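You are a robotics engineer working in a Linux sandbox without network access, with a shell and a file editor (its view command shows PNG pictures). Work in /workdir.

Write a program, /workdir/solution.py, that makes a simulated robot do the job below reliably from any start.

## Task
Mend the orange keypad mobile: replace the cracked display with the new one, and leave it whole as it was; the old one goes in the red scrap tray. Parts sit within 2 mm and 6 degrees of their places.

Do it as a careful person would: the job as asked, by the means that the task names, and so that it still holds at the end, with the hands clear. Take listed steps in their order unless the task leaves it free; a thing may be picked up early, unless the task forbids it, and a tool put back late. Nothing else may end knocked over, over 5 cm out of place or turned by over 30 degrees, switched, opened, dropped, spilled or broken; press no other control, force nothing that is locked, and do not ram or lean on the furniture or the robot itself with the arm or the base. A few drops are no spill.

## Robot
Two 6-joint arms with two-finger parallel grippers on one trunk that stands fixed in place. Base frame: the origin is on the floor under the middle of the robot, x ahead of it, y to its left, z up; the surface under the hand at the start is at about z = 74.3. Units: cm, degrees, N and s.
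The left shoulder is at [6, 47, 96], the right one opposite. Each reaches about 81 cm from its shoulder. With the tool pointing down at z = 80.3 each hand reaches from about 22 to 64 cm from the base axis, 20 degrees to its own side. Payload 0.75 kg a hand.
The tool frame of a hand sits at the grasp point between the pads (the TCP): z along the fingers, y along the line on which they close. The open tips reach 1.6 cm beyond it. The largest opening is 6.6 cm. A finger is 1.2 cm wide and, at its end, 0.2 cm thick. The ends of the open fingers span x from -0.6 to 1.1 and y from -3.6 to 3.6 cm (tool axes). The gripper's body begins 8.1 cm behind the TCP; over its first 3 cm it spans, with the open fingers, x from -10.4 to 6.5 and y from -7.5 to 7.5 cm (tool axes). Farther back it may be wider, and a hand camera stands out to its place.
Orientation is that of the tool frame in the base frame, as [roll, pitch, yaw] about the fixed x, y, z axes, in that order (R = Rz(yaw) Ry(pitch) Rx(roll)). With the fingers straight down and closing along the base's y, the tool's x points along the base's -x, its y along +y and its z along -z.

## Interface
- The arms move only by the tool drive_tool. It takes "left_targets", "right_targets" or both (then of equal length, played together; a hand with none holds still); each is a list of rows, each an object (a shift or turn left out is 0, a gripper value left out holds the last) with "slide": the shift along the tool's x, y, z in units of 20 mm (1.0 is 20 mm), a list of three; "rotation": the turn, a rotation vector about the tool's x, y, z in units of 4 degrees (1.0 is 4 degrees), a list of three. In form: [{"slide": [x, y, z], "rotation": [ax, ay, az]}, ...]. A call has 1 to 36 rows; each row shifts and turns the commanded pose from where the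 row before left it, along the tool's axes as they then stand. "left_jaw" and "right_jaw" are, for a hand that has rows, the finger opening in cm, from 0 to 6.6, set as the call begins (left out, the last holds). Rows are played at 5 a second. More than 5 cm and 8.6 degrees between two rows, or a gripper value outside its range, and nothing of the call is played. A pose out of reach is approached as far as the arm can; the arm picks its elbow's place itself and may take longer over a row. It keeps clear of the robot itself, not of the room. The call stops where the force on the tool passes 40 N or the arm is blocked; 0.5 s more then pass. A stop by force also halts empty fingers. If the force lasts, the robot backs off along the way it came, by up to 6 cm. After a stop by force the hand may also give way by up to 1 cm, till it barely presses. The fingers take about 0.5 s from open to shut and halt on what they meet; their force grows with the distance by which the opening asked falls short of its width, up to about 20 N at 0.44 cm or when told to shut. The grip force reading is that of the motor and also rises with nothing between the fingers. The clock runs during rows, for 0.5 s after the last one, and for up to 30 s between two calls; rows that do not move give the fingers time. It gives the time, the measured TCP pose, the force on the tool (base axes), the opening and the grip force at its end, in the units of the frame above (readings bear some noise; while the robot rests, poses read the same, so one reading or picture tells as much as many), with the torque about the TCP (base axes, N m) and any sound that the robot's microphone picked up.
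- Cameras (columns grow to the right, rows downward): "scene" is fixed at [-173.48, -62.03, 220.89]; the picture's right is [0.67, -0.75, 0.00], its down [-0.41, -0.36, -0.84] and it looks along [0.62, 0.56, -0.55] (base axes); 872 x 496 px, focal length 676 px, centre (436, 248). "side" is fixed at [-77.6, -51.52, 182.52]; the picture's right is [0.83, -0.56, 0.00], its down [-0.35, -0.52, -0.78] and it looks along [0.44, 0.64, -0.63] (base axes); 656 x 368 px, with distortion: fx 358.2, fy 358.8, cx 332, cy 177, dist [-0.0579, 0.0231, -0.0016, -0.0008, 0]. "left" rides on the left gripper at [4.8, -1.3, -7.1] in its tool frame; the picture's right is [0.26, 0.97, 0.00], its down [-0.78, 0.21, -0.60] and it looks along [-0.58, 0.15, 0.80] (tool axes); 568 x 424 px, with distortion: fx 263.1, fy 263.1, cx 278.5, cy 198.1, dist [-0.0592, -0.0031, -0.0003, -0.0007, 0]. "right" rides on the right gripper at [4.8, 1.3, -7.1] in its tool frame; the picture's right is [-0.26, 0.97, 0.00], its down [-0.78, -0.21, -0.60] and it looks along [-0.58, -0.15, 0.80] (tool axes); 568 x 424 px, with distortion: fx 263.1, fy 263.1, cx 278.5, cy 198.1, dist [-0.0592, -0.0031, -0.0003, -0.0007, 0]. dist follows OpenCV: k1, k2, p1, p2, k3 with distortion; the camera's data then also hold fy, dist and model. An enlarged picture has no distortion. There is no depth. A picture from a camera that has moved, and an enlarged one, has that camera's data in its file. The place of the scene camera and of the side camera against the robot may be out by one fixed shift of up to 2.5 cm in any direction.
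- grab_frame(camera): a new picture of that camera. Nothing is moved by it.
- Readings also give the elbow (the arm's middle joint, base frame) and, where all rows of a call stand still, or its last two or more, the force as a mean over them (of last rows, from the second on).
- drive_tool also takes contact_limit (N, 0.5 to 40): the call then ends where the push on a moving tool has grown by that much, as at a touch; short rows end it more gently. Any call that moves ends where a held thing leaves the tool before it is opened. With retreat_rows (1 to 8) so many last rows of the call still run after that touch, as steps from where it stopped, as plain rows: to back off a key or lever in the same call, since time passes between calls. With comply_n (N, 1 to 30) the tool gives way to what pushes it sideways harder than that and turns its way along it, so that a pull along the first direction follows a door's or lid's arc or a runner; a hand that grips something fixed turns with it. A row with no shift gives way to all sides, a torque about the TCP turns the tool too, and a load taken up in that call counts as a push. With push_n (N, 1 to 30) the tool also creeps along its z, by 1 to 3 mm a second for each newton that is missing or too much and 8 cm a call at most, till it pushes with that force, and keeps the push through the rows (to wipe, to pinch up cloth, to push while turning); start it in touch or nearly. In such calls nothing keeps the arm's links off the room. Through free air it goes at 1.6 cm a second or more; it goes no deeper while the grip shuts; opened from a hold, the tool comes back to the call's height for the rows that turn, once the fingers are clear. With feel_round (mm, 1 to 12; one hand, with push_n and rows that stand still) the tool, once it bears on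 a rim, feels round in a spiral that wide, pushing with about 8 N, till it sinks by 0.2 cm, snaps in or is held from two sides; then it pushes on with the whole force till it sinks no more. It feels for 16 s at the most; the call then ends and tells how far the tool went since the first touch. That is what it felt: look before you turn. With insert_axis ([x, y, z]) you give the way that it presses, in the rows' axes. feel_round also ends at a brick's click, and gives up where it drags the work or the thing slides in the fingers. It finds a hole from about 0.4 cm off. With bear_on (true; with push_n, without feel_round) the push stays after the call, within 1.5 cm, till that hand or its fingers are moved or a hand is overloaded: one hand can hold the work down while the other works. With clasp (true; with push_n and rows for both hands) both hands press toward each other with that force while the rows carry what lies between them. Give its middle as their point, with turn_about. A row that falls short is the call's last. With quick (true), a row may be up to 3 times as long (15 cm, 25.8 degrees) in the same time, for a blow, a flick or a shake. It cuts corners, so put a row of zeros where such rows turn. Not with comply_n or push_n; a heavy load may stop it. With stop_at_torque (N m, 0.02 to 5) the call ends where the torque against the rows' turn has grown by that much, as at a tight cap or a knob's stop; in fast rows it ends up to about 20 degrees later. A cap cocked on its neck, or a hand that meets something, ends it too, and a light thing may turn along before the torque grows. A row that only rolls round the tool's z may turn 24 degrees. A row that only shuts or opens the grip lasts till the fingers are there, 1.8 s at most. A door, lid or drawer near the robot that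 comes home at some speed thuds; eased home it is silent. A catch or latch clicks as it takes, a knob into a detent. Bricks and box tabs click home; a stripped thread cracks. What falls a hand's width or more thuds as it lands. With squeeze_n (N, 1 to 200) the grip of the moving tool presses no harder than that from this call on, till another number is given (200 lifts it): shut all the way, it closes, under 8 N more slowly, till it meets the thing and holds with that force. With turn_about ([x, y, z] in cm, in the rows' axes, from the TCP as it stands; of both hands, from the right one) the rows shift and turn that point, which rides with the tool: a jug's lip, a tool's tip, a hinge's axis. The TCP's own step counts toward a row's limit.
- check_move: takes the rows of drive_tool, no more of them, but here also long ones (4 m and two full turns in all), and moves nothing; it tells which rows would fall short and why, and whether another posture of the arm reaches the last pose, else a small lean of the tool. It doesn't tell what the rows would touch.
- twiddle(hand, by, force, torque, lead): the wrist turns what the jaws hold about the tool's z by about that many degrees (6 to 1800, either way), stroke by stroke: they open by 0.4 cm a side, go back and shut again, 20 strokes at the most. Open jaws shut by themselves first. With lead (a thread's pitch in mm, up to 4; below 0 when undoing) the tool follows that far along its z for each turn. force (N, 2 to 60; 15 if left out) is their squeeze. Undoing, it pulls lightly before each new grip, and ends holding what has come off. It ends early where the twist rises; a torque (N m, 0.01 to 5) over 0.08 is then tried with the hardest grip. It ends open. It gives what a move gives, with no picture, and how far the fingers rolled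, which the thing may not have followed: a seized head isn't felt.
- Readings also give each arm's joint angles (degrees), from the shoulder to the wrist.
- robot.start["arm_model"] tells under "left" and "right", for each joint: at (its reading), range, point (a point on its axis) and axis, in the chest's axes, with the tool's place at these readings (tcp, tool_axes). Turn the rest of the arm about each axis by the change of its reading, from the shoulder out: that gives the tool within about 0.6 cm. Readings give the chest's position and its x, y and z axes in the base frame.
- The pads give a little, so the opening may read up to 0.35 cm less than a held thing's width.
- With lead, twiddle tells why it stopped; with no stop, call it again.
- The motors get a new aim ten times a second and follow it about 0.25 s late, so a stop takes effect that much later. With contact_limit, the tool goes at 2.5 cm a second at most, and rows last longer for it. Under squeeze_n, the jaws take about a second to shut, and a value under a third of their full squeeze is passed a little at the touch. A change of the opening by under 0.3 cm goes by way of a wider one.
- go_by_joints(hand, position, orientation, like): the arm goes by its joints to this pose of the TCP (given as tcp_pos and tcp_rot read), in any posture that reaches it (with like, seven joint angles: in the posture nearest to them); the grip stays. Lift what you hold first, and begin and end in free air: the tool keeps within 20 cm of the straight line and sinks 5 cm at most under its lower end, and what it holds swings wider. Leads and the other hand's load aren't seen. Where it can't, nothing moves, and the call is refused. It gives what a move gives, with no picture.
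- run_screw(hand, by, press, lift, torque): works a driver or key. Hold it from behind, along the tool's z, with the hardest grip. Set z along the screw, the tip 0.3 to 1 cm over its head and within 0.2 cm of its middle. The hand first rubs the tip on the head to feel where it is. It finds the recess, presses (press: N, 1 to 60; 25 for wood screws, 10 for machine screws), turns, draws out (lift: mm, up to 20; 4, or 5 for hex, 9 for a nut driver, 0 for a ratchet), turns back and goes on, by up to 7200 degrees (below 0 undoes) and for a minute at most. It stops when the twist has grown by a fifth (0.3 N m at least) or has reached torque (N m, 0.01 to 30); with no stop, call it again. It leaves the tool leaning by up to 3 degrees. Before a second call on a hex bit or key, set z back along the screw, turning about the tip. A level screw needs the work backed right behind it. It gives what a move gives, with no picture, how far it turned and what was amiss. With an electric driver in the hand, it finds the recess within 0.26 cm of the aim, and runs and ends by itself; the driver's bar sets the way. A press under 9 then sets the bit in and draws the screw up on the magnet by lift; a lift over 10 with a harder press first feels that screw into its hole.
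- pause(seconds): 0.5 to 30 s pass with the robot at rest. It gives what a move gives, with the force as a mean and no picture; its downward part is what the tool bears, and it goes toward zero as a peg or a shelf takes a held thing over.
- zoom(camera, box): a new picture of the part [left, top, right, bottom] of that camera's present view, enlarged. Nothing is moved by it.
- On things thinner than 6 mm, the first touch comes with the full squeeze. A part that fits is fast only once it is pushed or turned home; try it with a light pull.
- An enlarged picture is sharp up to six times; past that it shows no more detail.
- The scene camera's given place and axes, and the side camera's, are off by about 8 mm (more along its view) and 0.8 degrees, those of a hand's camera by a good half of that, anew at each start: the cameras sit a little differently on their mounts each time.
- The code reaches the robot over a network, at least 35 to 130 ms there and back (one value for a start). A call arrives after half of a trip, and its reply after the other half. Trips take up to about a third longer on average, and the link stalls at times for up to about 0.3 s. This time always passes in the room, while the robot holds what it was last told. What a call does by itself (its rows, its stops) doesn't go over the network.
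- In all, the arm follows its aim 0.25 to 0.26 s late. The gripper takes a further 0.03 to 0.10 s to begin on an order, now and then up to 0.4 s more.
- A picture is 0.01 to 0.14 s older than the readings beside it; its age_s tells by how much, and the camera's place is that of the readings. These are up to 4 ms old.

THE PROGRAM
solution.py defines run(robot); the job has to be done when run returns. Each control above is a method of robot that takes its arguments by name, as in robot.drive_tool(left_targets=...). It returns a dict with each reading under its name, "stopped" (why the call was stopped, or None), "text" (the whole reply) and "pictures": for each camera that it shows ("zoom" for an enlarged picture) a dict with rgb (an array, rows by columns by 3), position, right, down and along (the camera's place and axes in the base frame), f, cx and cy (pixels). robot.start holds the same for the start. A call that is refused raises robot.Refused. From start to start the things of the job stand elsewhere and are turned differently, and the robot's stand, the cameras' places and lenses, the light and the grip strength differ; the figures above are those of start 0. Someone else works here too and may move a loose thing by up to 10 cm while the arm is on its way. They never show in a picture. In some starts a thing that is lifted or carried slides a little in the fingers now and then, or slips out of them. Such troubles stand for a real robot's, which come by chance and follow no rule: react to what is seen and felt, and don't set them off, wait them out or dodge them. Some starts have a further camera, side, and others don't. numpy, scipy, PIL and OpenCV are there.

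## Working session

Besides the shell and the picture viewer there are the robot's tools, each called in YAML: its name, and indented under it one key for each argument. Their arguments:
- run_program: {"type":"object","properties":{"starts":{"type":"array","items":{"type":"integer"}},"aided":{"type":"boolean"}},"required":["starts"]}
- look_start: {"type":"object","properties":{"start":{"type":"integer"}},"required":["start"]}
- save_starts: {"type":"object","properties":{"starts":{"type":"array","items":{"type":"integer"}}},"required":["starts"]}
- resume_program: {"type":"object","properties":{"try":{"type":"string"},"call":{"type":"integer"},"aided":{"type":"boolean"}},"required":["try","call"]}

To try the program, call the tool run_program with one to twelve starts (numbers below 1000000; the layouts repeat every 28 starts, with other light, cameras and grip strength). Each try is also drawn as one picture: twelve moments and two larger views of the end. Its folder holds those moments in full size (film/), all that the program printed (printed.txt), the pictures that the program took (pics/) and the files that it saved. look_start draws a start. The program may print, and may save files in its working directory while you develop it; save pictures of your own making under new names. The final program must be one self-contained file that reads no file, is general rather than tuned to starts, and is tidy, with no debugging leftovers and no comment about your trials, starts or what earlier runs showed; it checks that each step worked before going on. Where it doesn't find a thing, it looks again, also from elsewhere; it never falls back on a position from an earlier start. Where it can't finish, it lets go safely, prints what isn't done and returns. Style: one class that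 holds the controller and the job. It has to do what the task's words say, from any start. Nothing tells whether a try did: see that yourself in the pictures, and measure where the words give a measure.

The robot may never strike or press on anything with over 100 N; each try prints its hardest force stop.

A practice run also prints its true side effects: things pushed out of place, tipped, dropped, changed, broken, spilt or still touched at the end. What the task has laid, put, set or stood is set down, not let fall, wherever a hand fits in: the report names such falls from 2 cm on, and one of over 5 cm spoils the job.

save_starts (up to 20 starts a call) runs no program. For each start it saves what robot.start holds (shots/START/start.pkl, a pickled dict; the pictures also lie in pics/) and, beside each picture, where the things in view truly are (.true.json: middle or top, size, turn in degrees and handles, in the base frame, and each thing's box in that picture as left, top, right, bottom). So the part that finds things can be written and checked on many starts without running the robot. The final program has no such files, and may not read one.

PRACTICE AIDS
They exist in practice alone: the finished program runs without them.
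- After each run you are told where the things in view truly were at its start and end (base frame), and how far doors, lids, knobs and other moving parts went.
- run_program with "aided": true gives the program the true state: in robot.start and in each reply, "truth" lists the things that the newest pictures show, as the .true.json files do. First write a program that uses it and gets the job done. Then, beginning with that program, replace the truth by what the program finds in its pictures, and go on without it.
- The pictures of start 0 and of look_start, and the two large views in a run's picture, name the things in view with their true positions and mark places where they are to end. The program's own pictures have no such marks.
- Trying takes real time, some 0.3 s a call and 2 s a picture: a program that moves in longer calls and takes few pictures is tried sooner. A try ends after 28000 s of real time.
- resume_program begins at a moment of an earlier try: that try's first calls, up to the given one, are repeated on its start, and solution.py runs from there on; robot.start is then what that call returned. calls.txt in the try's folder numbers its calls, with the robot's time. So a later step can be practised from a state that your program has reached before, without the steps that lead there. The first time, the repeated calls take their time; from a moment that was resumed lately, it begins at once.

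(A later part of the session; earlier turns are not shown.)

View /workdir/m.png

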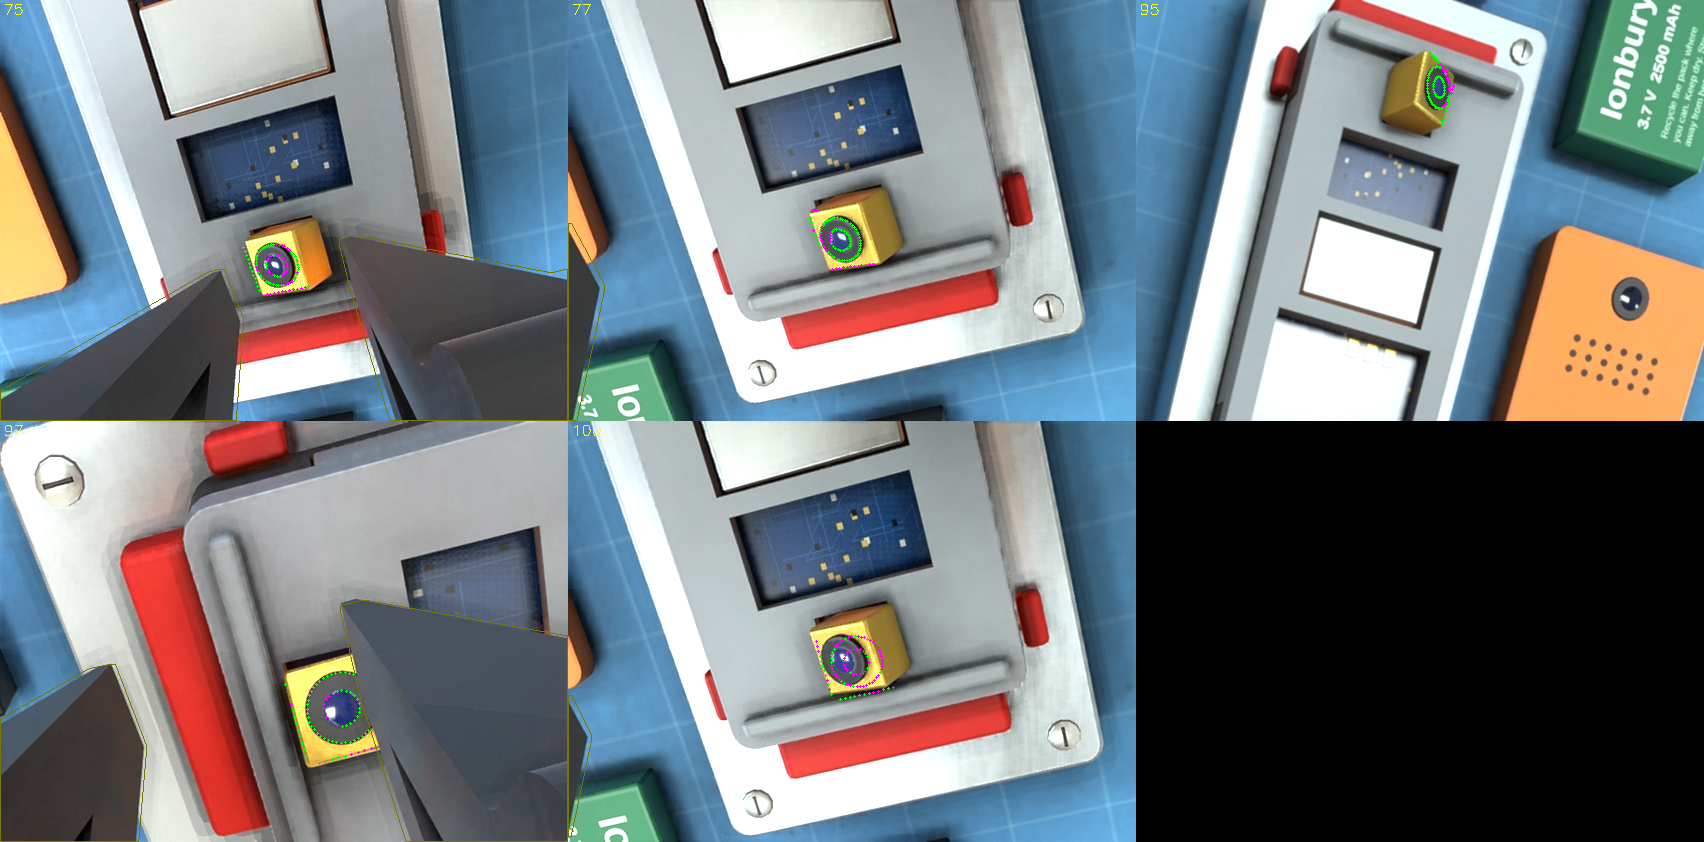

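```bash
cd /workdir && wc -l src/*.py && cat src/1_base.py
```

```text
  623 src/1_base.py
  924 src/2_class.py
   95 src/dev.py
   50 src/off.py
    4 src/x_survey.py
 1696 total
"""Mends the keypad mobile: takes it apart, swaps the cracked display for the new one and closes it again.

Lengths are in cm, angles in degrees, poses are 4x4 matrices. The work is done in the jig's frame: its origin is the
middle of the jig's top, x points to the phone's camera end and z up. A part's origin is the middle of its foot.
"""
from types import SimpleNamespace as Record

import cv2
import numpy as np
from numpy.linalg import inv, norm
from scipy.fft import irfft2, rfft2
from scipy.spatial.transform import Rotation


# ---------------------------------------------------------------- poses

def pose(rotation=None, position=(0, 0, 0)):
    T = np.eye(4)
    T[:3, 3] = position
    if rotation is not None:
        T[:3, :3] = rotation
    return T


def rotation_by(vector):
    return cv2.Rodrigues(np.radians(np.asarray(vector, float)))[0]


def shift(x=0.0, y=0.0, z=0.0):
    return pose(None, (x, y, z))


def turn(x=0.0, y=0.0, z=0.0):
    return pose(rotation_by((x, y, z)))


def apply(T, points):
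    return np.asarray(points, float) @ np.swapaxes(T[..., :3, :3], -1, -2) + (T[..., None, :3, 3] if T.ndim > 2
                                                                              else T[:3, 3])


def twist(x):
    return pose(rotation_by(x[3:]), x[:3])


def untwist(T):
    return np.r_[T[:3, 3], np.degrees(Rotation.from_matrix(T[:3, :3]).as_rotvec())]


def gap(A, B):
    """Shift and turn from pose A to pose B, in the frame that both are given in."""
    return untwist(pose(B[:3, :3] @ A[:3, :3].T, B[:3, 3] - A[:3, 3]))


def between(A, B, share):
    step = gap(A, B) * share
    return pose(rotation_by(step[3:]) @ A[:3, :3], A[:3, 3] + step[:3])


def heading(T):
    return np.degrees(np.arctan2(T[1, 0], T[0, 0]))


def slope(T):
    return np.degrees(np.arccos(np.clip(T[2, 2], -1, 1)))


def levelled(T, z):
    return shift(T[0, 3], T[1, 3], z) @ turn(z=heading(T))


def unit(v):
    return v / np.maximum(norm(v, axis=-1, keepdims=True), 1e-9)


# ---------------------------------------------------------------- what the things look like

# Each colour with the share by which its brightness varies.
COLOURS = {
    'mat': ((80, 130, 168), .25), 'wall': ((80, 115, 145), .4), 'metal': ((170, 165, 163), .35),
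    'red': ((170, 38, 38), .3), 'orange': ((250, 125, 52), .15), 'stripe': ((205, 90, 38), .03),
    'black': ((42, 40, 42), .3), 'dark': ((80, 81, 82), .25), 'shade': ((58, 58, 60), .45),
    'grey': ((145, 145, 148), .12), 'yellow': ((250, 195, 50), .2), 'lens': ((80, 72, 62), .3),
    'white': ((215, 216, 210), .12), 'key': ((146, 149, 140), .05), 'sheet': ((145, 141, 130), .12),
    'green': ((76, 190, 98), .15), 'navy': ((45, 70, 108), .25), 'flex': ((215, 132, 50), .2),
    'gold': ((160, 122, 42), .55), 'glass': ((30, 40, 95), .5), 'cell': ((43, 97, 66), .2), 'pad': ((160, 125, 50), .3),
}
COLOUR_INDEX = {name: i for i, name in enumerate(COLOURS)}
RGB = np.array([rgb for rgb, _ in COLOURS.values()], np.float32)
SPREAD = np.array([spread for _, spread in COLOURS.values()], np.float32)


def contrast_tables():
    """For each pair of colours: the channel weights that best tell them apart, and how well they do."""
    weights, quality = np.zeros((len(RGB), len(RGB), 3), np.float32), np.zeros((len(RGB), len(RGB)))
    for i, a in enumerate(RGB):
        for j, b in enumerate(RGB):
            if i != j:
                noise = 14 ** 2 * np.eye(3) + SPREAD[i] ** 2 * np.outer(a, a) + SPREAD[j] ** 2 * np.outer(b, b)
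                w = np.linalg.solve(noise, a - b)
                quality[i, j] = np.sqrt(w @ (a - b))
                weights[i, j] = w / quality[i, j] ** 2
    return weights, quality


CONTRAST, CONTRAST_QUALITY = contrast_tables()


def block(colour, x, y, z, corner=0.05, bevel=0.0, edges='t', side=None):
    """A box. Its top (t) and bottom (b) outlines, short of its rounded corners, are looked for in pictures."""
    return Record(colour=colour, side=side or colour, lo=np.array([x[0], y[0], z[0]], float),
                  hi=np.array([x[1], y[1], z[1]], float), round=False, corner=corner, bevel=bevel, edges=edges)


def patch(colour, x, y, z, edges='t'):
    return block(colour, x, y, (z - 0.01, z + 0.003), 0.02, edges=edges)


def disc(colour, x, y, z, rx, ry=None, edges='t'):
    solid = patch(colour, (x - rx, x + rx), (y - (ry or rx), y + (ry or rx)), z, edges)
    solid.round = True
    return solid


def pair(near, far):
    return [(near, far), (-far, -near)]


def outline(solid, up, step):
    """Points along the top or bottom outline of a solid, each with its direction."""
    middle, half = (solid.lo + solid.hi) / 2, (solid.hi - solid.lo) / 2
    middle[2] += up * (half[2] - solid.bevel)
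    if solid.round:
        count = max(4, int(1.5 * np.pi * (half[0] + half[1]) / step))
        for a in np.linspace(0, 2 * np.pi, count, endpoint=False):
            yield middle + half * (np.cos(a), np.sin(a), 0), half * (-np.sin(a), np.cos(a), 0)
        return
    for axis in (0, 1):
        length = max(half[axis] - solid.corner - 0.04, 0)
        count = max(1, round(2 * length / step))
        along, across = np.eye(3)[axis], np.eye(3)[1 - axis]
        for t in ((np.arange(count) + 0.5) / count * 2 - 1) * length:
            for sign in (1, -1):
                yield middle + along * t + across * sign * (half[1 - axis] - solid.bevel), np.cross([0, 0, sign], across)


def shape(solids, step=0.2):
    edges = [(point, direction, up, solid.bevel, i) for i, solid in enumerate(solids)
             for up in (1 if face == 't' else -1 for face in solid.edges)
             for point, direction in outline(solid, up, step)]
    points, directions, ups, bevels, owners = map(np.array, zip(*edges))
    directions = unit(directions)
    lo, hi = np.array([s.lo for s in solids]), np.array([s.hi for s in solids])
    return Record(lo=lo, hi=hi, round=np.array([s.round for s in solids]), low=lo.min(0), high=hi.max(0),
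                  colour=np.array([[COLOUR_INDEX[s.colour], COLOUR_INDEX[s.side]] for s in solids]),
                  points=points, directions=directions, bevels=bevels, owners=owners,
                  outward=np.cross(directions, [0, 0, 1.0]) + ups[:, None] * [0, 0, 1.0])


def box_corners(lo, hi):
    return np.array([(x, y, z) for x in (lo[0], hi[0]) for y in (lo[1], hi[1]) for z in (lo[2], hi[2])])


def display(face, marks):
    return shape([block('white', (-2.6, 2.6), (-2.1, 2.1), (0, 0.54), edges='tb'),
                  patch(face, (-2.49, 2.49), (-1.99, 1.99), 0.55, '' if face == 'white' else 't'),
                  patch('flex', (-2.6, -0.8), (-1, 1), 0.56), patch('dark', (-1.28, -0.93), (-0.78, 0.78), 0.6)] + marks)


MAT = -2.0
JIG = shape(
    [block('mat', (-60, 60), (-60, 60), (MAT - 1, MAT), edges=''),
     block('wall', (-8.79, 8.79), (-3.79, 3.79), (MAT, -0.06), edges=''),
     block('metal', (-8.8, 8.8), (-3.8, 3.8), (-0.06, 0), 0.5), disc('yellow', -4, -3.3, 0.04, 0.39)]
    + [block('red', x, (-2.2, 2.2), (0, 0.7), 0.1, 0.08) for x in pair(6.63, 7.59)]
    + [block('red', x, y, (0, 0.45), 0.1, 0.08) for x in pair(5.2, 6.2) for y in pair(2.7, 3.2)]
    # The phone's front shell and keypad, which stay in the jig.
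    + [block('dark', (-6.6, 6.6), (-2.7, 2.7), (0.12, 0.3), 0.45, 0.08, 'b'),
       block('dark', (-6.6, -2.5), (-2.7, 2.7), (0.3, 0.9), 0.45),
       block('dark', (-2.5, 0.57), (-2.25, 2.25), (0.3, 0.9), edges=''),
       block('dark', (5.83, 6.6), (-2.7, 2.7), (0.3, 0.9), 0.45), patch('white', (-5.73, 0.3), (-2.12, 2.12), 0.9)]
    + [block('dark', (5, 6.1), y, (0.3, 0.9)) for y in pair(2.13, 2.7)]
    + [disc('key', -5.18 + 0.958 * i, y, 0.905, 0.3, 0.42) for i in range(6) for y in (-1.26, 0, 1.26)])
BOARD = shape(
    [block('navy', (-6.2, 6.2), (-2.35, 2.35), (0, 0.1)), block('metal', (0.33, 2.11), (-1.54, 1.54), (0.1, 0.42))]
    + [patch('pad', (-0.7, -0.28), (y - 0.14, y + 0.14), 0.14) for y in (-0.2, -0.7, -1.2)])
FRAME = shape(
    [block('grey', (-6.15, 6.15), y, (0.67, 1.13), 0) for y in pair(2.1, 2.7)]
    + [block('grey', x, (-2.25, 2.25), (0.67, 1.15), 0) for x in pair(5.9, 6.6)]
    + [block('grey', x, (-2.1, 2.1), (0.67, 1.15), side='shade')
       for x in ((-5.95, -5.53), (-0.15, 0.23), (2.21, 2.6), (4.17, 4.57), (5.83, 5.95))]
    + [block('grey', x, y, (0.67, 1.15), side='shade')
       for x, half in (((-5.55, -0.1), 2.03), ((0.18, 2.25), 1.64), ((2.56, 4.2), 1.53), ((4.53, 5.87), 0.63))
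       for y in pair(half, 2.12)]
    + [block('grey', x, (-2.7, 2.7), (0.57, 1.14), edges='') for x in pair(5.9, 6.45)]
    + [block('grey', (-2.45, 4.95), y, (0, 0.67), edges='b') for y in pair(2.4, 2.7)]
    + [block('grey', x, (-2.4, 2.4), (1.15, 1.42), edges='') for x in pair(6.0, 6.3)])
BATTERY = shape([block('cell', (-2.69, 2.62), (-2, 2), (0.3, 1.0), 0.1, 0.05),
                 patch('white', (1.65, 2.53), (-1.92, 1.92), 1.08)], 0.13)
SPEAKER = shape([block('dark', (-0.77, 0.77), (-1.52, 1.52), (0.3, 0.97), bevel=0.03),
                 disc('white', 0.01, 0, 1.07, 0.55, 1.17), disc('dark', 0.01, 0, 1.1, 0.35, 0.885)], 0.15)
CAMERA = shape([block('gold', (-0.585, 0.585), (-0.585, 0.585), (0.3, 0.9)),
                disc('shade', 0, 0, 1.0, 0.421), disc('glass', 0, 0, 1.02, 0.211)], 0.08)
COVER = shape(
    [block('orange', (-6.6, 6.6), (-2.7, 2.7), (0.05, 0.9), 0.45, 0.08, 'tb'), disc('lens', 5.2, 0, 0.92, 0.55)]
    + [patch('stripe', (-5.29 + 0.54 * k, -5.07 + 0.54 * k), (-1.66, 1.66), 0.91) for k in range(10)]
    + [disc('lens', x, y, 0.9, 0.1, edges='') for x in (2.93, 3.35, 3.77) for y in np.arange(-2.5, 3) * 0.51])
TRAY_FLOOR = 0.4
TRAY = shape([block('red', (-5.4, 5.4), (-4.4, 4.4), (0, TRAY_FLOOR), edges='')]
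             + [block('red', x, (-4.7, 4.7), (0, 2.4), 1.0) for x in pair(5.2, 5.75)]
             + [block('red', (-5.7, 5.7), y, (0, 2.4), 1.0) for y in pair(4.2, 4.75)], 0.3)


def kind(title, form, seat=(0, 0, 0), rim=0.0, low=0.0, width=0.0, along=(0,), others=(), symmetry=360, clicks=0):
    """A thing of the job.

    rim: how far over its seat it rests when it misses it. low: the lowest that a fingertip goes over its foot.
    width, along: the grip across it and the places along it where the fingers have room in the phone.
    others: grips (x, y, turn, width) for outside the phone. clicks: how many catches hold once it is home.
    """
    grips = [(x, 0, 0, width, True) for x in along] + [(*grip, False) for grip in others]
    return Record(title=title, shape=form, seat=shift(*seat), rim=rim, low=low, grips=grips, symmetry=symmetry,
                  clicks=clicks)


OFF_CENTRE = [(x, 0, 0, 5.4) for x in (-1.5, 1.5, -3, 3, -4.5, 4.5)]
DISPLAY = dict(seat=(3.2, 0, 0.3), rim=0.6, low=0.04, width=4.2, along=(0, -0.6, 0.5, -1.2),
               others=[(1.2, 0, 0, 4.2)] + [(0, y, 90, 5.2) for y in (0, -1.2, 1.2)])
KINDS = {
    'cover': kind('back cover', COVER, (0, 0, 1.5), 0.25, 0.27, 5.4, others=OFF_CENTRE, clicks=2),
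    'battery': kind('battery', BATTERY, (-2.82, 0, 1), 0.5, 0.56, 4.0, (0, -0.8, 0.8), [(0, 0, 90, 5.36)]),
    'speaker': kind('speaker', SPEAKER, (3.38, 0, 1), 0.5, 0.54, 3.0, others=[(0, 0, 90, 1.54)], symmetry=180),
    'camera': kind('camera module', CAMERA, (5.2, 0, 1), 0.5, 0.54, 1.2, (-0.08,), [(0, 0, 90, 1.2)], symmetry=90),
    'frame': kind('middle frame', FRAME, (0, 0, 0.33), 0.7, 0.47, 5.4, others=OFF_CENTRE, clicks=1),
    'board': kind('main board', BOARD, (0, 0, 0.9), 0.4, 0.15, 3.08, (1.2,), [(1.22, 0, 90, 1.78)]),
    'old': kind('cracked display', display('sheet', []), **DISPLAY),
    'new': kind('new display', display('white', [disc('green', 1.3, 0.1, 0.56, 0.7)]), **DISPLAY),
    'tray': kind('scrap tray', TRAY, symmetry=180),
}
STACK = ['cover', 'battery', 'speaker', 'camera', 'frame', 'board']


# ---------------------------------------------------------------- pictures

def lens_of(shot):
    axes = np.array([shot['right'], shot['down'], shot['along']]).T
    return Record(f=np.array([shot['f'], shot.get('fy', shot['f'])]), c=np.array([shot['cx'], shot['cy']]) - 0.5,
                  k=np.array(shot.get('dist', [0] * 5), float), size=np.array(shot['rgb'].shape[1::-1]),
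                  given=pose(Rotation.from_matrix(axes).as_matrix(), shot['position']))


def bluish(rgb):
    return (rgb[..., 2] > 1.3 * rgb[..., 0]) & (rgb[..., 1] > 1.12 * rgb[..., 0]) & (rgb[..., 2] > 45)


def picture(shot, gain=(1, 1, 1), scene=()):
    """A picture, balanced so that the mat has its known colour; by the given gain where little mat shows."""
    pic = lens_of(shot)
    rgb = shot['rgb'].astype(np.float32)
    uv = np.stack(np.meshgrid(*(np.arange(0.0, n, 6) for n in pic.size)), -1).reshape(-1, 2)
    coarse = rgb[::6, ::6].reshape(-1, 3)
    mat = coarse[bluish(coarse) & (cast(scene, rays(pic, uv))[1] <= COLOUR_INDEX['mat'])]
    pic.gain = RGB[COLOUR_INDEX['mat']] / np.median(mat, axis=0) if len(mat) > 200 else np.float32(gain)
    pic.rgb = rgb * pic.gain
    pic.hidden = np.zeros(rgb.shape[:2], np.uint8)
    return pic


def project(lens, X):
    z = np.maximum(X[..., 2], 1e-3)
    x, y, k = X[..., 0] / z, X[..., 1] / z, lens.k
    r2 = np.minimum(x * x + y * y, 3.0)
    radial = 1 + r2 * (k[0] + r2 * k[1])
    return np.stack([x * radial + 2 * k[2] * x * y + k[3] * (r2 + 2 * x * x),
                     y * radial + 2 * k[3] * x * y + k[2] * (r2 + 2 * y * y)], -1) * lens.f + lens.c


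def rays(lens, uv):
    d = np.concatenate([(uv - lens.c) / lens.f, np.ones(uv.shape[:-1] + (1,))], -1)
    for _ in range(6 if lens.k.any() else 0):
        d[..., :2] += (uv - project(lens, d)) / lens.f
    return d


def sample(image, uv):
    uv = uv.astype(np.float32)
    return cv2.remap(image, uv[..., 0], uv[..., 1], cv2.INTER_LINEAR, borderMode=cv2.BORDER_REPLICATE)


def in_view(pic, uv):
    at = np.clip(uv, 0, pic.size - 1).round().astype(int)
    return (uv > 4).all(-1) & (uv < pic.size - 5).all(-1) & (pic.hidden[at[..., 1], at[..., 0]] == 0)


def likeness(rgb, colour):
    """From 0 to 1: how well pixels match a colour (one index, or one for each pixel)."""
    mean = RGB[colour]
    length = norm(mean, axis=-1)
    scale = (rgb * mean).sum(-1) / length ** 2
    hue_error = norm(rgb - scale[..., None] * mean, axis=-1) / (7 + 0.05 * norm(rgb, axis=-1))
    brightness_error = (scale - 1) / (SPREAD[colour] * 0.6 + 0.08 + 12 / length)
    return (1 / (1 + ((hue_error ** 2 + brightness_error ** 2) / 3) ** 2)).astype(np.float32)


def cast(scene, directions):
    """First hits of camera rays on a scene of (shape, pose in the camera's frame): depth, colour, member, solid."""
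    depth = np.full(len(directions), 1e6)
    colour, member, solid = (np.full(len(directions), -1) for _ in range(3))
    for k, (form, T) in enumerate(scene):
        origin = (-T[:3, 3] @ T[:3, :3]).astype(np.float32)
        v = (directions @ T[:3, :3]).astype(np.float32)
        v[np.abs(v) < 1e-7] = 1e-7
< truncated lines 320-347 >
...that part two colours in this view."""
    X, direction, owner = [], [], []
    for k in moving:
        form, T = scene[k]
        points, along = apply(T, form.points), form.directions @ T[:3, :3].T
        side = unit(np.cross(along, points))
        side *= np.sign((side * (form.outward @ T[:3, :3].T)).sum(1))[:, None]
        X.append(points + side * form.bevels[:, None])
        direction.append(along)
        owner.append(np.c_[np.full(len(points), k), form.owners])
    X, direction, owner = np.vstack(X), np.vstack(direction), np.vstack(owner)
    uv = project(pic, X)
    ok = in_view(pic, uv) & (X[:, 2] > 2) & ((X[:, :2] ** 2).sum(1) < 2.4 * X[:, 2] ** 2)
    X, direction, owner, uv = X[ok], direction[ok], owner[ok], uv[ok]
    tangent = unit(project(pic, X + 0.01 * direction) - uv)
    normal = np.c_[-tangent[:, 1], tangent[:, 0]]
    flanks = (uv[:, None] + normal[:, None] * [[-1.6], [1.6]]).reshape(-1, 2)
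    depth, colour, member, solid = (a.reshape(-1, 2) for a in cast(scene, rays(pic, flanks)))
    own = (member == owner[:, :1]) & (solid == owner[:, 1:]) & (np.abs(depth - X[:, 2:]) < 0.5)
    ok = own.any(1) & ~(~own & (depth < X[:, 2:] - 0.25)).any(1) & (colour.min(1) >= 0)
    ok &= CONTRAST_QUALITY[colour[:, 1], colour[:, 0]] > 1.3
    return Record(X=X[ok], direction=direction[ok], uv=uv[ok], normal=normal[ok], tangent=tangent[ok],
                  weights=CONTRAST[colour[ok, 1], colour[ok, 0]])


def edge_offsets(pic, edges, reach):
    """For each expected edge point: how many pixels off the edge lies, whether it was found, and its contrast."""
    steps = np.arange(-reach - 2, reach + 2.01, 0.5)
    uv = edges.uv[:, None] + edges.normal[:, None] * steps[:, None]
    profile = sum(sample(pic.rgb, uv + edges.tangent[:, None] * s) for s in (-1, 0, 1)) / 3
    profile = (profile * edges.weights[:, None]).sum(2)
    rise = (profile[:, 8:] - profile[:, :-8]) * 0.3 + (profile[:, 6:-2] - profile[:, 2:-6]) * 0.7
    steps, inner = steps[5:-5], rise[:, 1:-1]
    peak = (inner >= rise[:, :-2]) & (inner > rise[:, 2:]) & (inner > 0.16)
    score = np.where(peak, np.minimum(inner, 0.9) * np.exp(-0.7 * (steps / reach) ** 2), 0)
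    best, i = score.argmax(1), np.arange(len(score))
    a, b, c = rise[i, best], rise[i, best + 1], rise[i, best + 2]
    return steps[best] + 0.25 * (a - c) / np.minimum(a - 2 * b + c, -1e-6), score[i, best] > 0, b


def edge_jacobian(pic, edges, T):
    """Pixels along each edge's normal for 1 cm or 1 degree of the frame T."""
    lever = edges.X - T[:3, 3]
    motions = [T[:3, i] for i in range(3)] + [np.cross(T[:3, i], lever) * np.pi / 180 for i in range(3)]
    return np.stack([((project(pic, edges.X + 1e-3 * m) - edges.uv) * edges.normal).sum(1) * 1e3 for m in motions], 1)


def refine(pic, scene, moving, start, sigma, reaches=(6, 4, 2)):
    """Fits the frame with which the scene's moving members go to the picture's edges, from start and within sigma."""
    prior = np.diag(1 / np.asarray(sigma, float) ** 2)
    fit = Record(T=start, share=0.0, count=0, covariance=inv(prior))
    for reach in reaches:
        edges = visible_edges(pic, moved(scene, moving, fit.T @ inv(start)), moving)
        if len(edges.X) < 8:
            return Record(T=start, share=0.0, count=0, covariance=inv(prior))
        offsets, found, strength = edge_offsets(pic, edges, reach)
        J, so_far, x = edge_jacobian(pic, edges, fit.T), untwist(inv(start) @ fit.T), np.zeros(6)
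        for scale in (reach, reach / 2, max(reach / 4, 0.6), max(reach / 5, 0.6)):
            w = found * np.minimum(strength, 0.7) / (1 + ((offsets - J @ x) / scale) ** 2) ** 2
            information = J.T @ (J * w[:, None]) + prior
            x = np.linalg.solve(information, J.T @ (w * offsets) - prior @ so_far)
        good = found & (np.abs(offsets - J @ x) < 1.0)
        fit = Record(T=fit.T @ twist(x), share=good.mean(), count=int(good.sum()), covariance=inv(information))
    return fit


def search(pic, scene, moving, start, span, turns=(0,)):
    """The shift (up to span along the frame's x and y) and turn about its z with the most contrast on the edges."""
    edges = visible_edges(pic, scene, moving)
    if len(edges.X) < 8:
        return start
    some = np.linspace(0, len(edges.X) - 1, min(len(edges.X), 260)).astype(int)
    points, directions = apply(inv(start), edges.X[some]), edges.direction[some] @ start[:3, :3]
    scale = pic.f[0] / np.median(edges.X[:, 2])
    blur = float(np.clip(span * scale / 9, 1.2, 5.0))
    image, step = cv2.GaussianBlur(pic.rgb, (0, 0), blur * 0.6), blur * 1.2 / scale
    steps = np.arange(-np.ceil(span / step), np.ceil(span / step) + 1) * step
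    shifts = np.stack(np.meshgrid(steps, steps, [0.0]), -1).reshape(-1, 3)
    best = (-np.inf, start)
    for angle in turns:
        R = rotation_by((0, 0, angle))
        turned = points @ R.T
        uv = project(pic, apply(start, turned[None] + shifts[:, None]))
        tangent = unit(project(pic, apply(start, turned + 0.01 * directions @ R.T)) - project(pic, apply(start, turned)))
        normal = np.c_[-tangent[:, 1], tangent[:, 0]] * blur
        rise = ((sample(image, uv + normal) - sample(image, uv - normal)) * edges.weights[some]).sum(2)
        score = np.clip(rise, -0.1, 0.5).mean(1)
        if score.max() > best[0]:
            best = (score.max(), start @ pose(R, shifts[score.argmax()]))
    return best[1]


def agreement(pic, scene, k):
    """How much better the picture's colours fit the scene with member k than without it, from -1 to 1."""
    form, T = scene[k]
    box = project(pic, apply(T, box_corners(form.low, form.high)))
    lo, hi = np.clip(box.min(0), 0, pic.size), np.clip(box.max(0), 0, pic.size)
    uv = np.stack(np.meshgrid(*(np.linspace(a, b, 44) for a, b in zip(lo, hi))), -1).reshape(-1, 2)
    uv = uv[in_view(pic, uv)]
    directions = rays(pic, uv)
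    depth, colour, _, _ = cast([scene[k]], directions)
    depth_behind, behind, _, _ = cast(scene[:k] + scene[k + 1:], directions)
    shows = (colour >= 0) & (depth < depth_behind + 0.3)
    if shows.sum() < 30:
        return 0.0
    rgb = sample(pic.rgb, uv[shows][None])[0]
    return float((likeness(rgb, colour[shows]) - likeness(rgb, behind[shows])).mean())


# ---------------------------------------------------------------- maps of the bench, seen from above

CELL = 0.25
MAP_ORIGIN = np.array([-36.0, -32.0])
MAP = np.stack(np.meshgrid(np.arange(-36, 36, CELL), np.arange(-32, 28, CELL), [0.0]), -1)[:, :, 0]


def cells(points):
    """Map rows and columns of points."""
    at = np.clip(((points[..., :2] - MAP_ORIGIN) / CELL).round().astype(int), 0, np.array(MAP.shape[1::-1]) - 1)
    return at[..., 1], at[..., 0]


def disk(radius):
    return cv2.getStructuringElement(cv2.MORPH_ELLIPSE, (2 * round(radius / CELL) + 1,) * 2)


def grown(image, margin):
    return cv2.dilate(image, disk(margin))


def height_map(members):
    heights = np.full(MAP.shape[:2], MAT, np.float32)
    solids = [apply(T, box_corners(lo, hi)) for form, T in members for lo, hi in zip(form.lo, form.hi)
              if hi[2] - lo[2] > 0.05]
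    for corners in sorted(solids, key=lambda c: c[:, 2].max()):
        polygon = cv2.convexHull(((corners[:, :2] - MAP_ORIGIN) / CELL * 16).round().astype(np.int32))
        cv2.fillConvexPoly(heights, polygon, float(corners[:, 2].max()), shift=4)
    return heights


def stamp(form, angle):
    """The colour of a shape from straight above, turned by angle, on map cells round its origin (-1: none)."""
    reach = np.ceil(norm(form.high[:2]) / CELL)
    steps = np.arange(-reach, reach + 1) * CELL
    grid = np.stack(np.meshgrid(steps, steps, [500.0]), -1).reshape(-1, 3)
    from_above = shift(z=500) @ turn(x=180) @ turn(z=angle)
    return cast([(form, from_above)], grid * [1, -1, 1] / 500)[1].reshape(len(steps), -1)


def sightings(pic, view, scene, thing, levels):
    """Likely poses of a thing that is not part of the scene, best first. levels: (height, weight of each map cell)."""
    form, size = thing.shape, MAP.shape[:2]
    uv = np.stack(np.meshgrid(*(np.arange(0.5, n, 2) for n in pic.size)), -1)
    rgb = sample(pic.rgb, uv)
    explained = likeness(rgb, cast(scene, rays(pic, uv).reshape(-1, 3))[1].reshape(uv.shape[:2]))
    colours = np.unique(form.colour[:, 0])
    gains = [(likeness(rgb, c) - explained) * in_view(pic, uv) for c in colours]
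    spectra, too_wide = [], disk(form.high[:2].min() + 1)
    for z, _ in levels:
        X = apply(view, MAP + (0, 0, z + form.high[2] * 0.8))
        at = project(pic, X)
        seen = in_view(pic, at) & (X[..., 2] > 0.6 * norm(X, axis=-1))
        maps = [sample(gain, (at - 0.5) / 2) * seen for gain in gains]
        spectra.append(rfft2([m - cv2.morphologyEx(np.maximum(m, 0), cv2.MORPH_OPEN, too_wide) for m in maps]))
    found = []
    for angle in range(0, thing.symmetry, 10):
        labels = stamp(form, angle)
        masks = rfft2(np.float32([labels == c for c in colours]) / np.float32((labels >= 0).sum()), size).conj()
        for (z, weight), spectrum in zip(levels, spectra):
            score = np.float32(np.roll(irfft2((spectrum * masks).sum(0), size), len(labels) // 2, (0, 1)) * weight)
            for _ in range(2):
                row, column = np.unravel_index(score.argmax(), size)
                found.append((score[row, column], shift(*MAP[row, column, :2], z) @ turn(z=angle)))
                cv2.circle(score, (int(column), int(row)), len(labels) // 2, 0, -1)
    found.sort(key=lambda entry: -entry[0])
    best = []
    for score, T in found:
        if score > max(0.15, 0.5 * found[0][0]) and all(norm(T[:2, 3] - other[:2, 3]) > 1.5 for other in best):
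            best.append(T)
    return best[:3]


# ---------------------------------------------------------------- the arm and its hand

TIP = shift(z=1.6)
# Joints: waist, upper arm from the vertical, elbow bend, forearm roll, wrist pitch, tool roll.
FRICTION = np.array([0.18, 0.95, 0.5, 0.27, 0.33, 0.18])


def about(axis, angle):
    """Rotation matrices about the y (1) or z (2) axis, for any array of angles."""
    c, s = np.cos(np.radians(angle)), np.sin(np.radians(angle))
    i, j = (axis + 1) % 3, (axis + 2) % 3
    R = np.zeros(np.shape(angle) + (3, 3))
    R[..., axis, axis], R[..., i, i], R[..., j, j], R[..., j, i], R[..., i, j] = 1, c, c, s, -s
    return R


def forward(arm, q):
    upper = about(2, q[0]) @ about(1, q[1])
    lower = upper @ about(1, q[2])
    tool = lower @ about(2, q[3]) @ about(1, q[4]) @ about(2, q[5])
    return pose(tool, arm.shoulder + arm.links @ [upper[:, 2], lower[:, 2], tool[:, 2]])


def inverse(arm, T):
    """Joints for one tool pose or an array of them; the elbow comes out straight where it is out of reach."""
    upper, lower, hand = arm.links
    x, y, z = np.moveaxis(T[..., :3, 3] - hand * T[..., :3, 2] - arm.shoulder, -1, 0)
    bend = np.arccos(np.clip((x * x + y * y + z * z - upper ** 2 - lower ** 2) / (2 * upper * lower), -1, 1))
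    lean = np.arctan2(np.hypot(x, y), z) - np.arctan2(lower * np.sin(bend), upper + lower * np.cos(bend))
    waist = np.arctan2(y, x)
    W = np.swapaxes(about(2, np.degrees(waist)) @ about(1, np.degrees(lean + bend)), -1, -2) @ T[..., :3, :3]
    return np.degrees(np.stack([waist, lean, bend, np.arctan2(W[..., 1, 2], W[..., 0, 2]),
                                np.arccos(np.clip(W[..., 2, 2], -1, 1)), np.arctan2(W[..., 2, 1], -W[..., 2, 0])], -1))


def sag(q):
    """By how much the joints must be told to stand higher than wanted, for the arm's own weight."""
    upper, lower = np.sin(np.radians([q[1], q[1] + q[2]]))
    return np.array([0, -0.88 * upper - 0.47 * lower, -0.47 * lower, 0, -0.15, 0])


def hand_pose(direction, lean):
    """Fingers down, the camera on the side that direction names, and the tips swung toward that side by lean."""
    return turn(z=direction) @ turn(y=-lean) @ turn(x=180)


def finger_points(opening):
    return np.array([(x, side * (opening / 2 + y), -d) for d in (0, 0.6, 1.2, 2, 3, 4.5) for side in (1, -1)
                     for x in np.linspace(-0.5 - 0.35 * d, 0.5 + 0.21 * d, 3) for y in (0.1 * d, 0.21 + 0.42 * d)])


HAND_BODY = np.array([(x, y, -9.7) for x in np.linspace(-10.4, 6.5, 7) for y in np.linspace(-7.5, 7.5, 7)])


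def finger_edges(opening):
    """Points and directions along the outline of the fingers' ends, in the fingertips' frame."""
    points, directions = [], []
    for side in (1, -1):
        for a, b in (((0.49, 0, 0), (-0.49, 0, 0)), ((1.12, 1.47, -3), (0.49, 0.21, 0)),
                     ((-0.49, 0, 0), (-1.55, 0.3, -3))):
            a, b = ((np.array(p) + (0, opening / 2, 0)) * (1, side, 1) for p in (a, b))
            points += [a + (b - a) * u for u in np.linspace(0.1, 0.9, 13)]
            directions += [unit(b - a) * side] * 13
    return np.array(points), np.array(directions)


def finger_mask(pic, mount, opening):
    end = [(0.49, 0, 0), (-0.49, 0, 0), (0.49, 0.21, 0), (-0.49, 0.21, 0)]
    waist = [(1.4, 2.0, -4.2), (1.4, 0.38, -4.2), (-1.95, 0.38, -4.2), (-1.95, 2.0, -4.2)]
    root = [(x, y, z) for x, z in ((2.1, -5.6), (2.65, -6.4), (2.7, -8), (-3.3, -8)) for y in (0.66, 2.95)]
    mask = np.zeros(pic.size[::-1], np.uint8)
    for side in (1, -1):
        for hull in (end + waist, waist + root):
            X = apply(inv(mount), (np.array(hull) + (0, opening / 2, 0)) * (1, side, 1))
            X[:, 2] = np.maximum(X[:, 2], 0.8)
            cv2.fillConvexPoly(mask, cv2.convexHull(np.clip(project(pic, X), -4000, 4000).round().astype(np.int32)), 1)
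    return cv2.dilate(mask, np.ones((7, 7), np.uint8))


def fit_mount(mount, shots):
    """The camera's place against the fingertips, from (picture, opening) pairs, and the share of edges that fit."""
    mount = mount.copy()
    weights = CONTRAST[COLOUR_INDEX['mat'], COLOUR_INDEX['black']]
    for reach in (45, 25, 12, 6, 3, 3):
        rows, offsets, view = [], [], inv(mount)
        for pic, opening in shots:
            points, directions = finger_edges(opening)
            X = apply(view, points)
            uv = project(pic, X)
            tangent = unit(project(pic, X + 0.01 * directions @ view[:3, :3].T) - uv)
            edges = Record(X=X, uv=uv, tangent=tangent, normal=np.c_[-tangent[:, 1], tangent[:, 0]],
                           weights=np.tile(weights, (len(X), 1)))
            offset, found, _ = edge_offsets(pic, edges, reach)
            found &= ((uv > 3) & (uv < pic.size - 4)).all(1)
            rows.append(edge_jacobian(pic, edges, view)[found, :3])
            offsets.append(offset[found])
        J, offsets, x = np.vstack(rows), np.concatenate(offsets), np.zeros(3)
        for scale in (reach, reach / 2, reach / 4, reach / 4):
            w = 1 / (1 + ((offsets - J @ x) / scale) ** 2) ** 2
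            x = np.linalg.solve(J.T @ (J * w[:, None]) + np.eye(3), J.T @ (w * offsets))
        mount[:3, 3] -= x
    return mount, np.sum(np.abs(offsets - J @ x) < 1.2) / (len(shots) * len(X))
```

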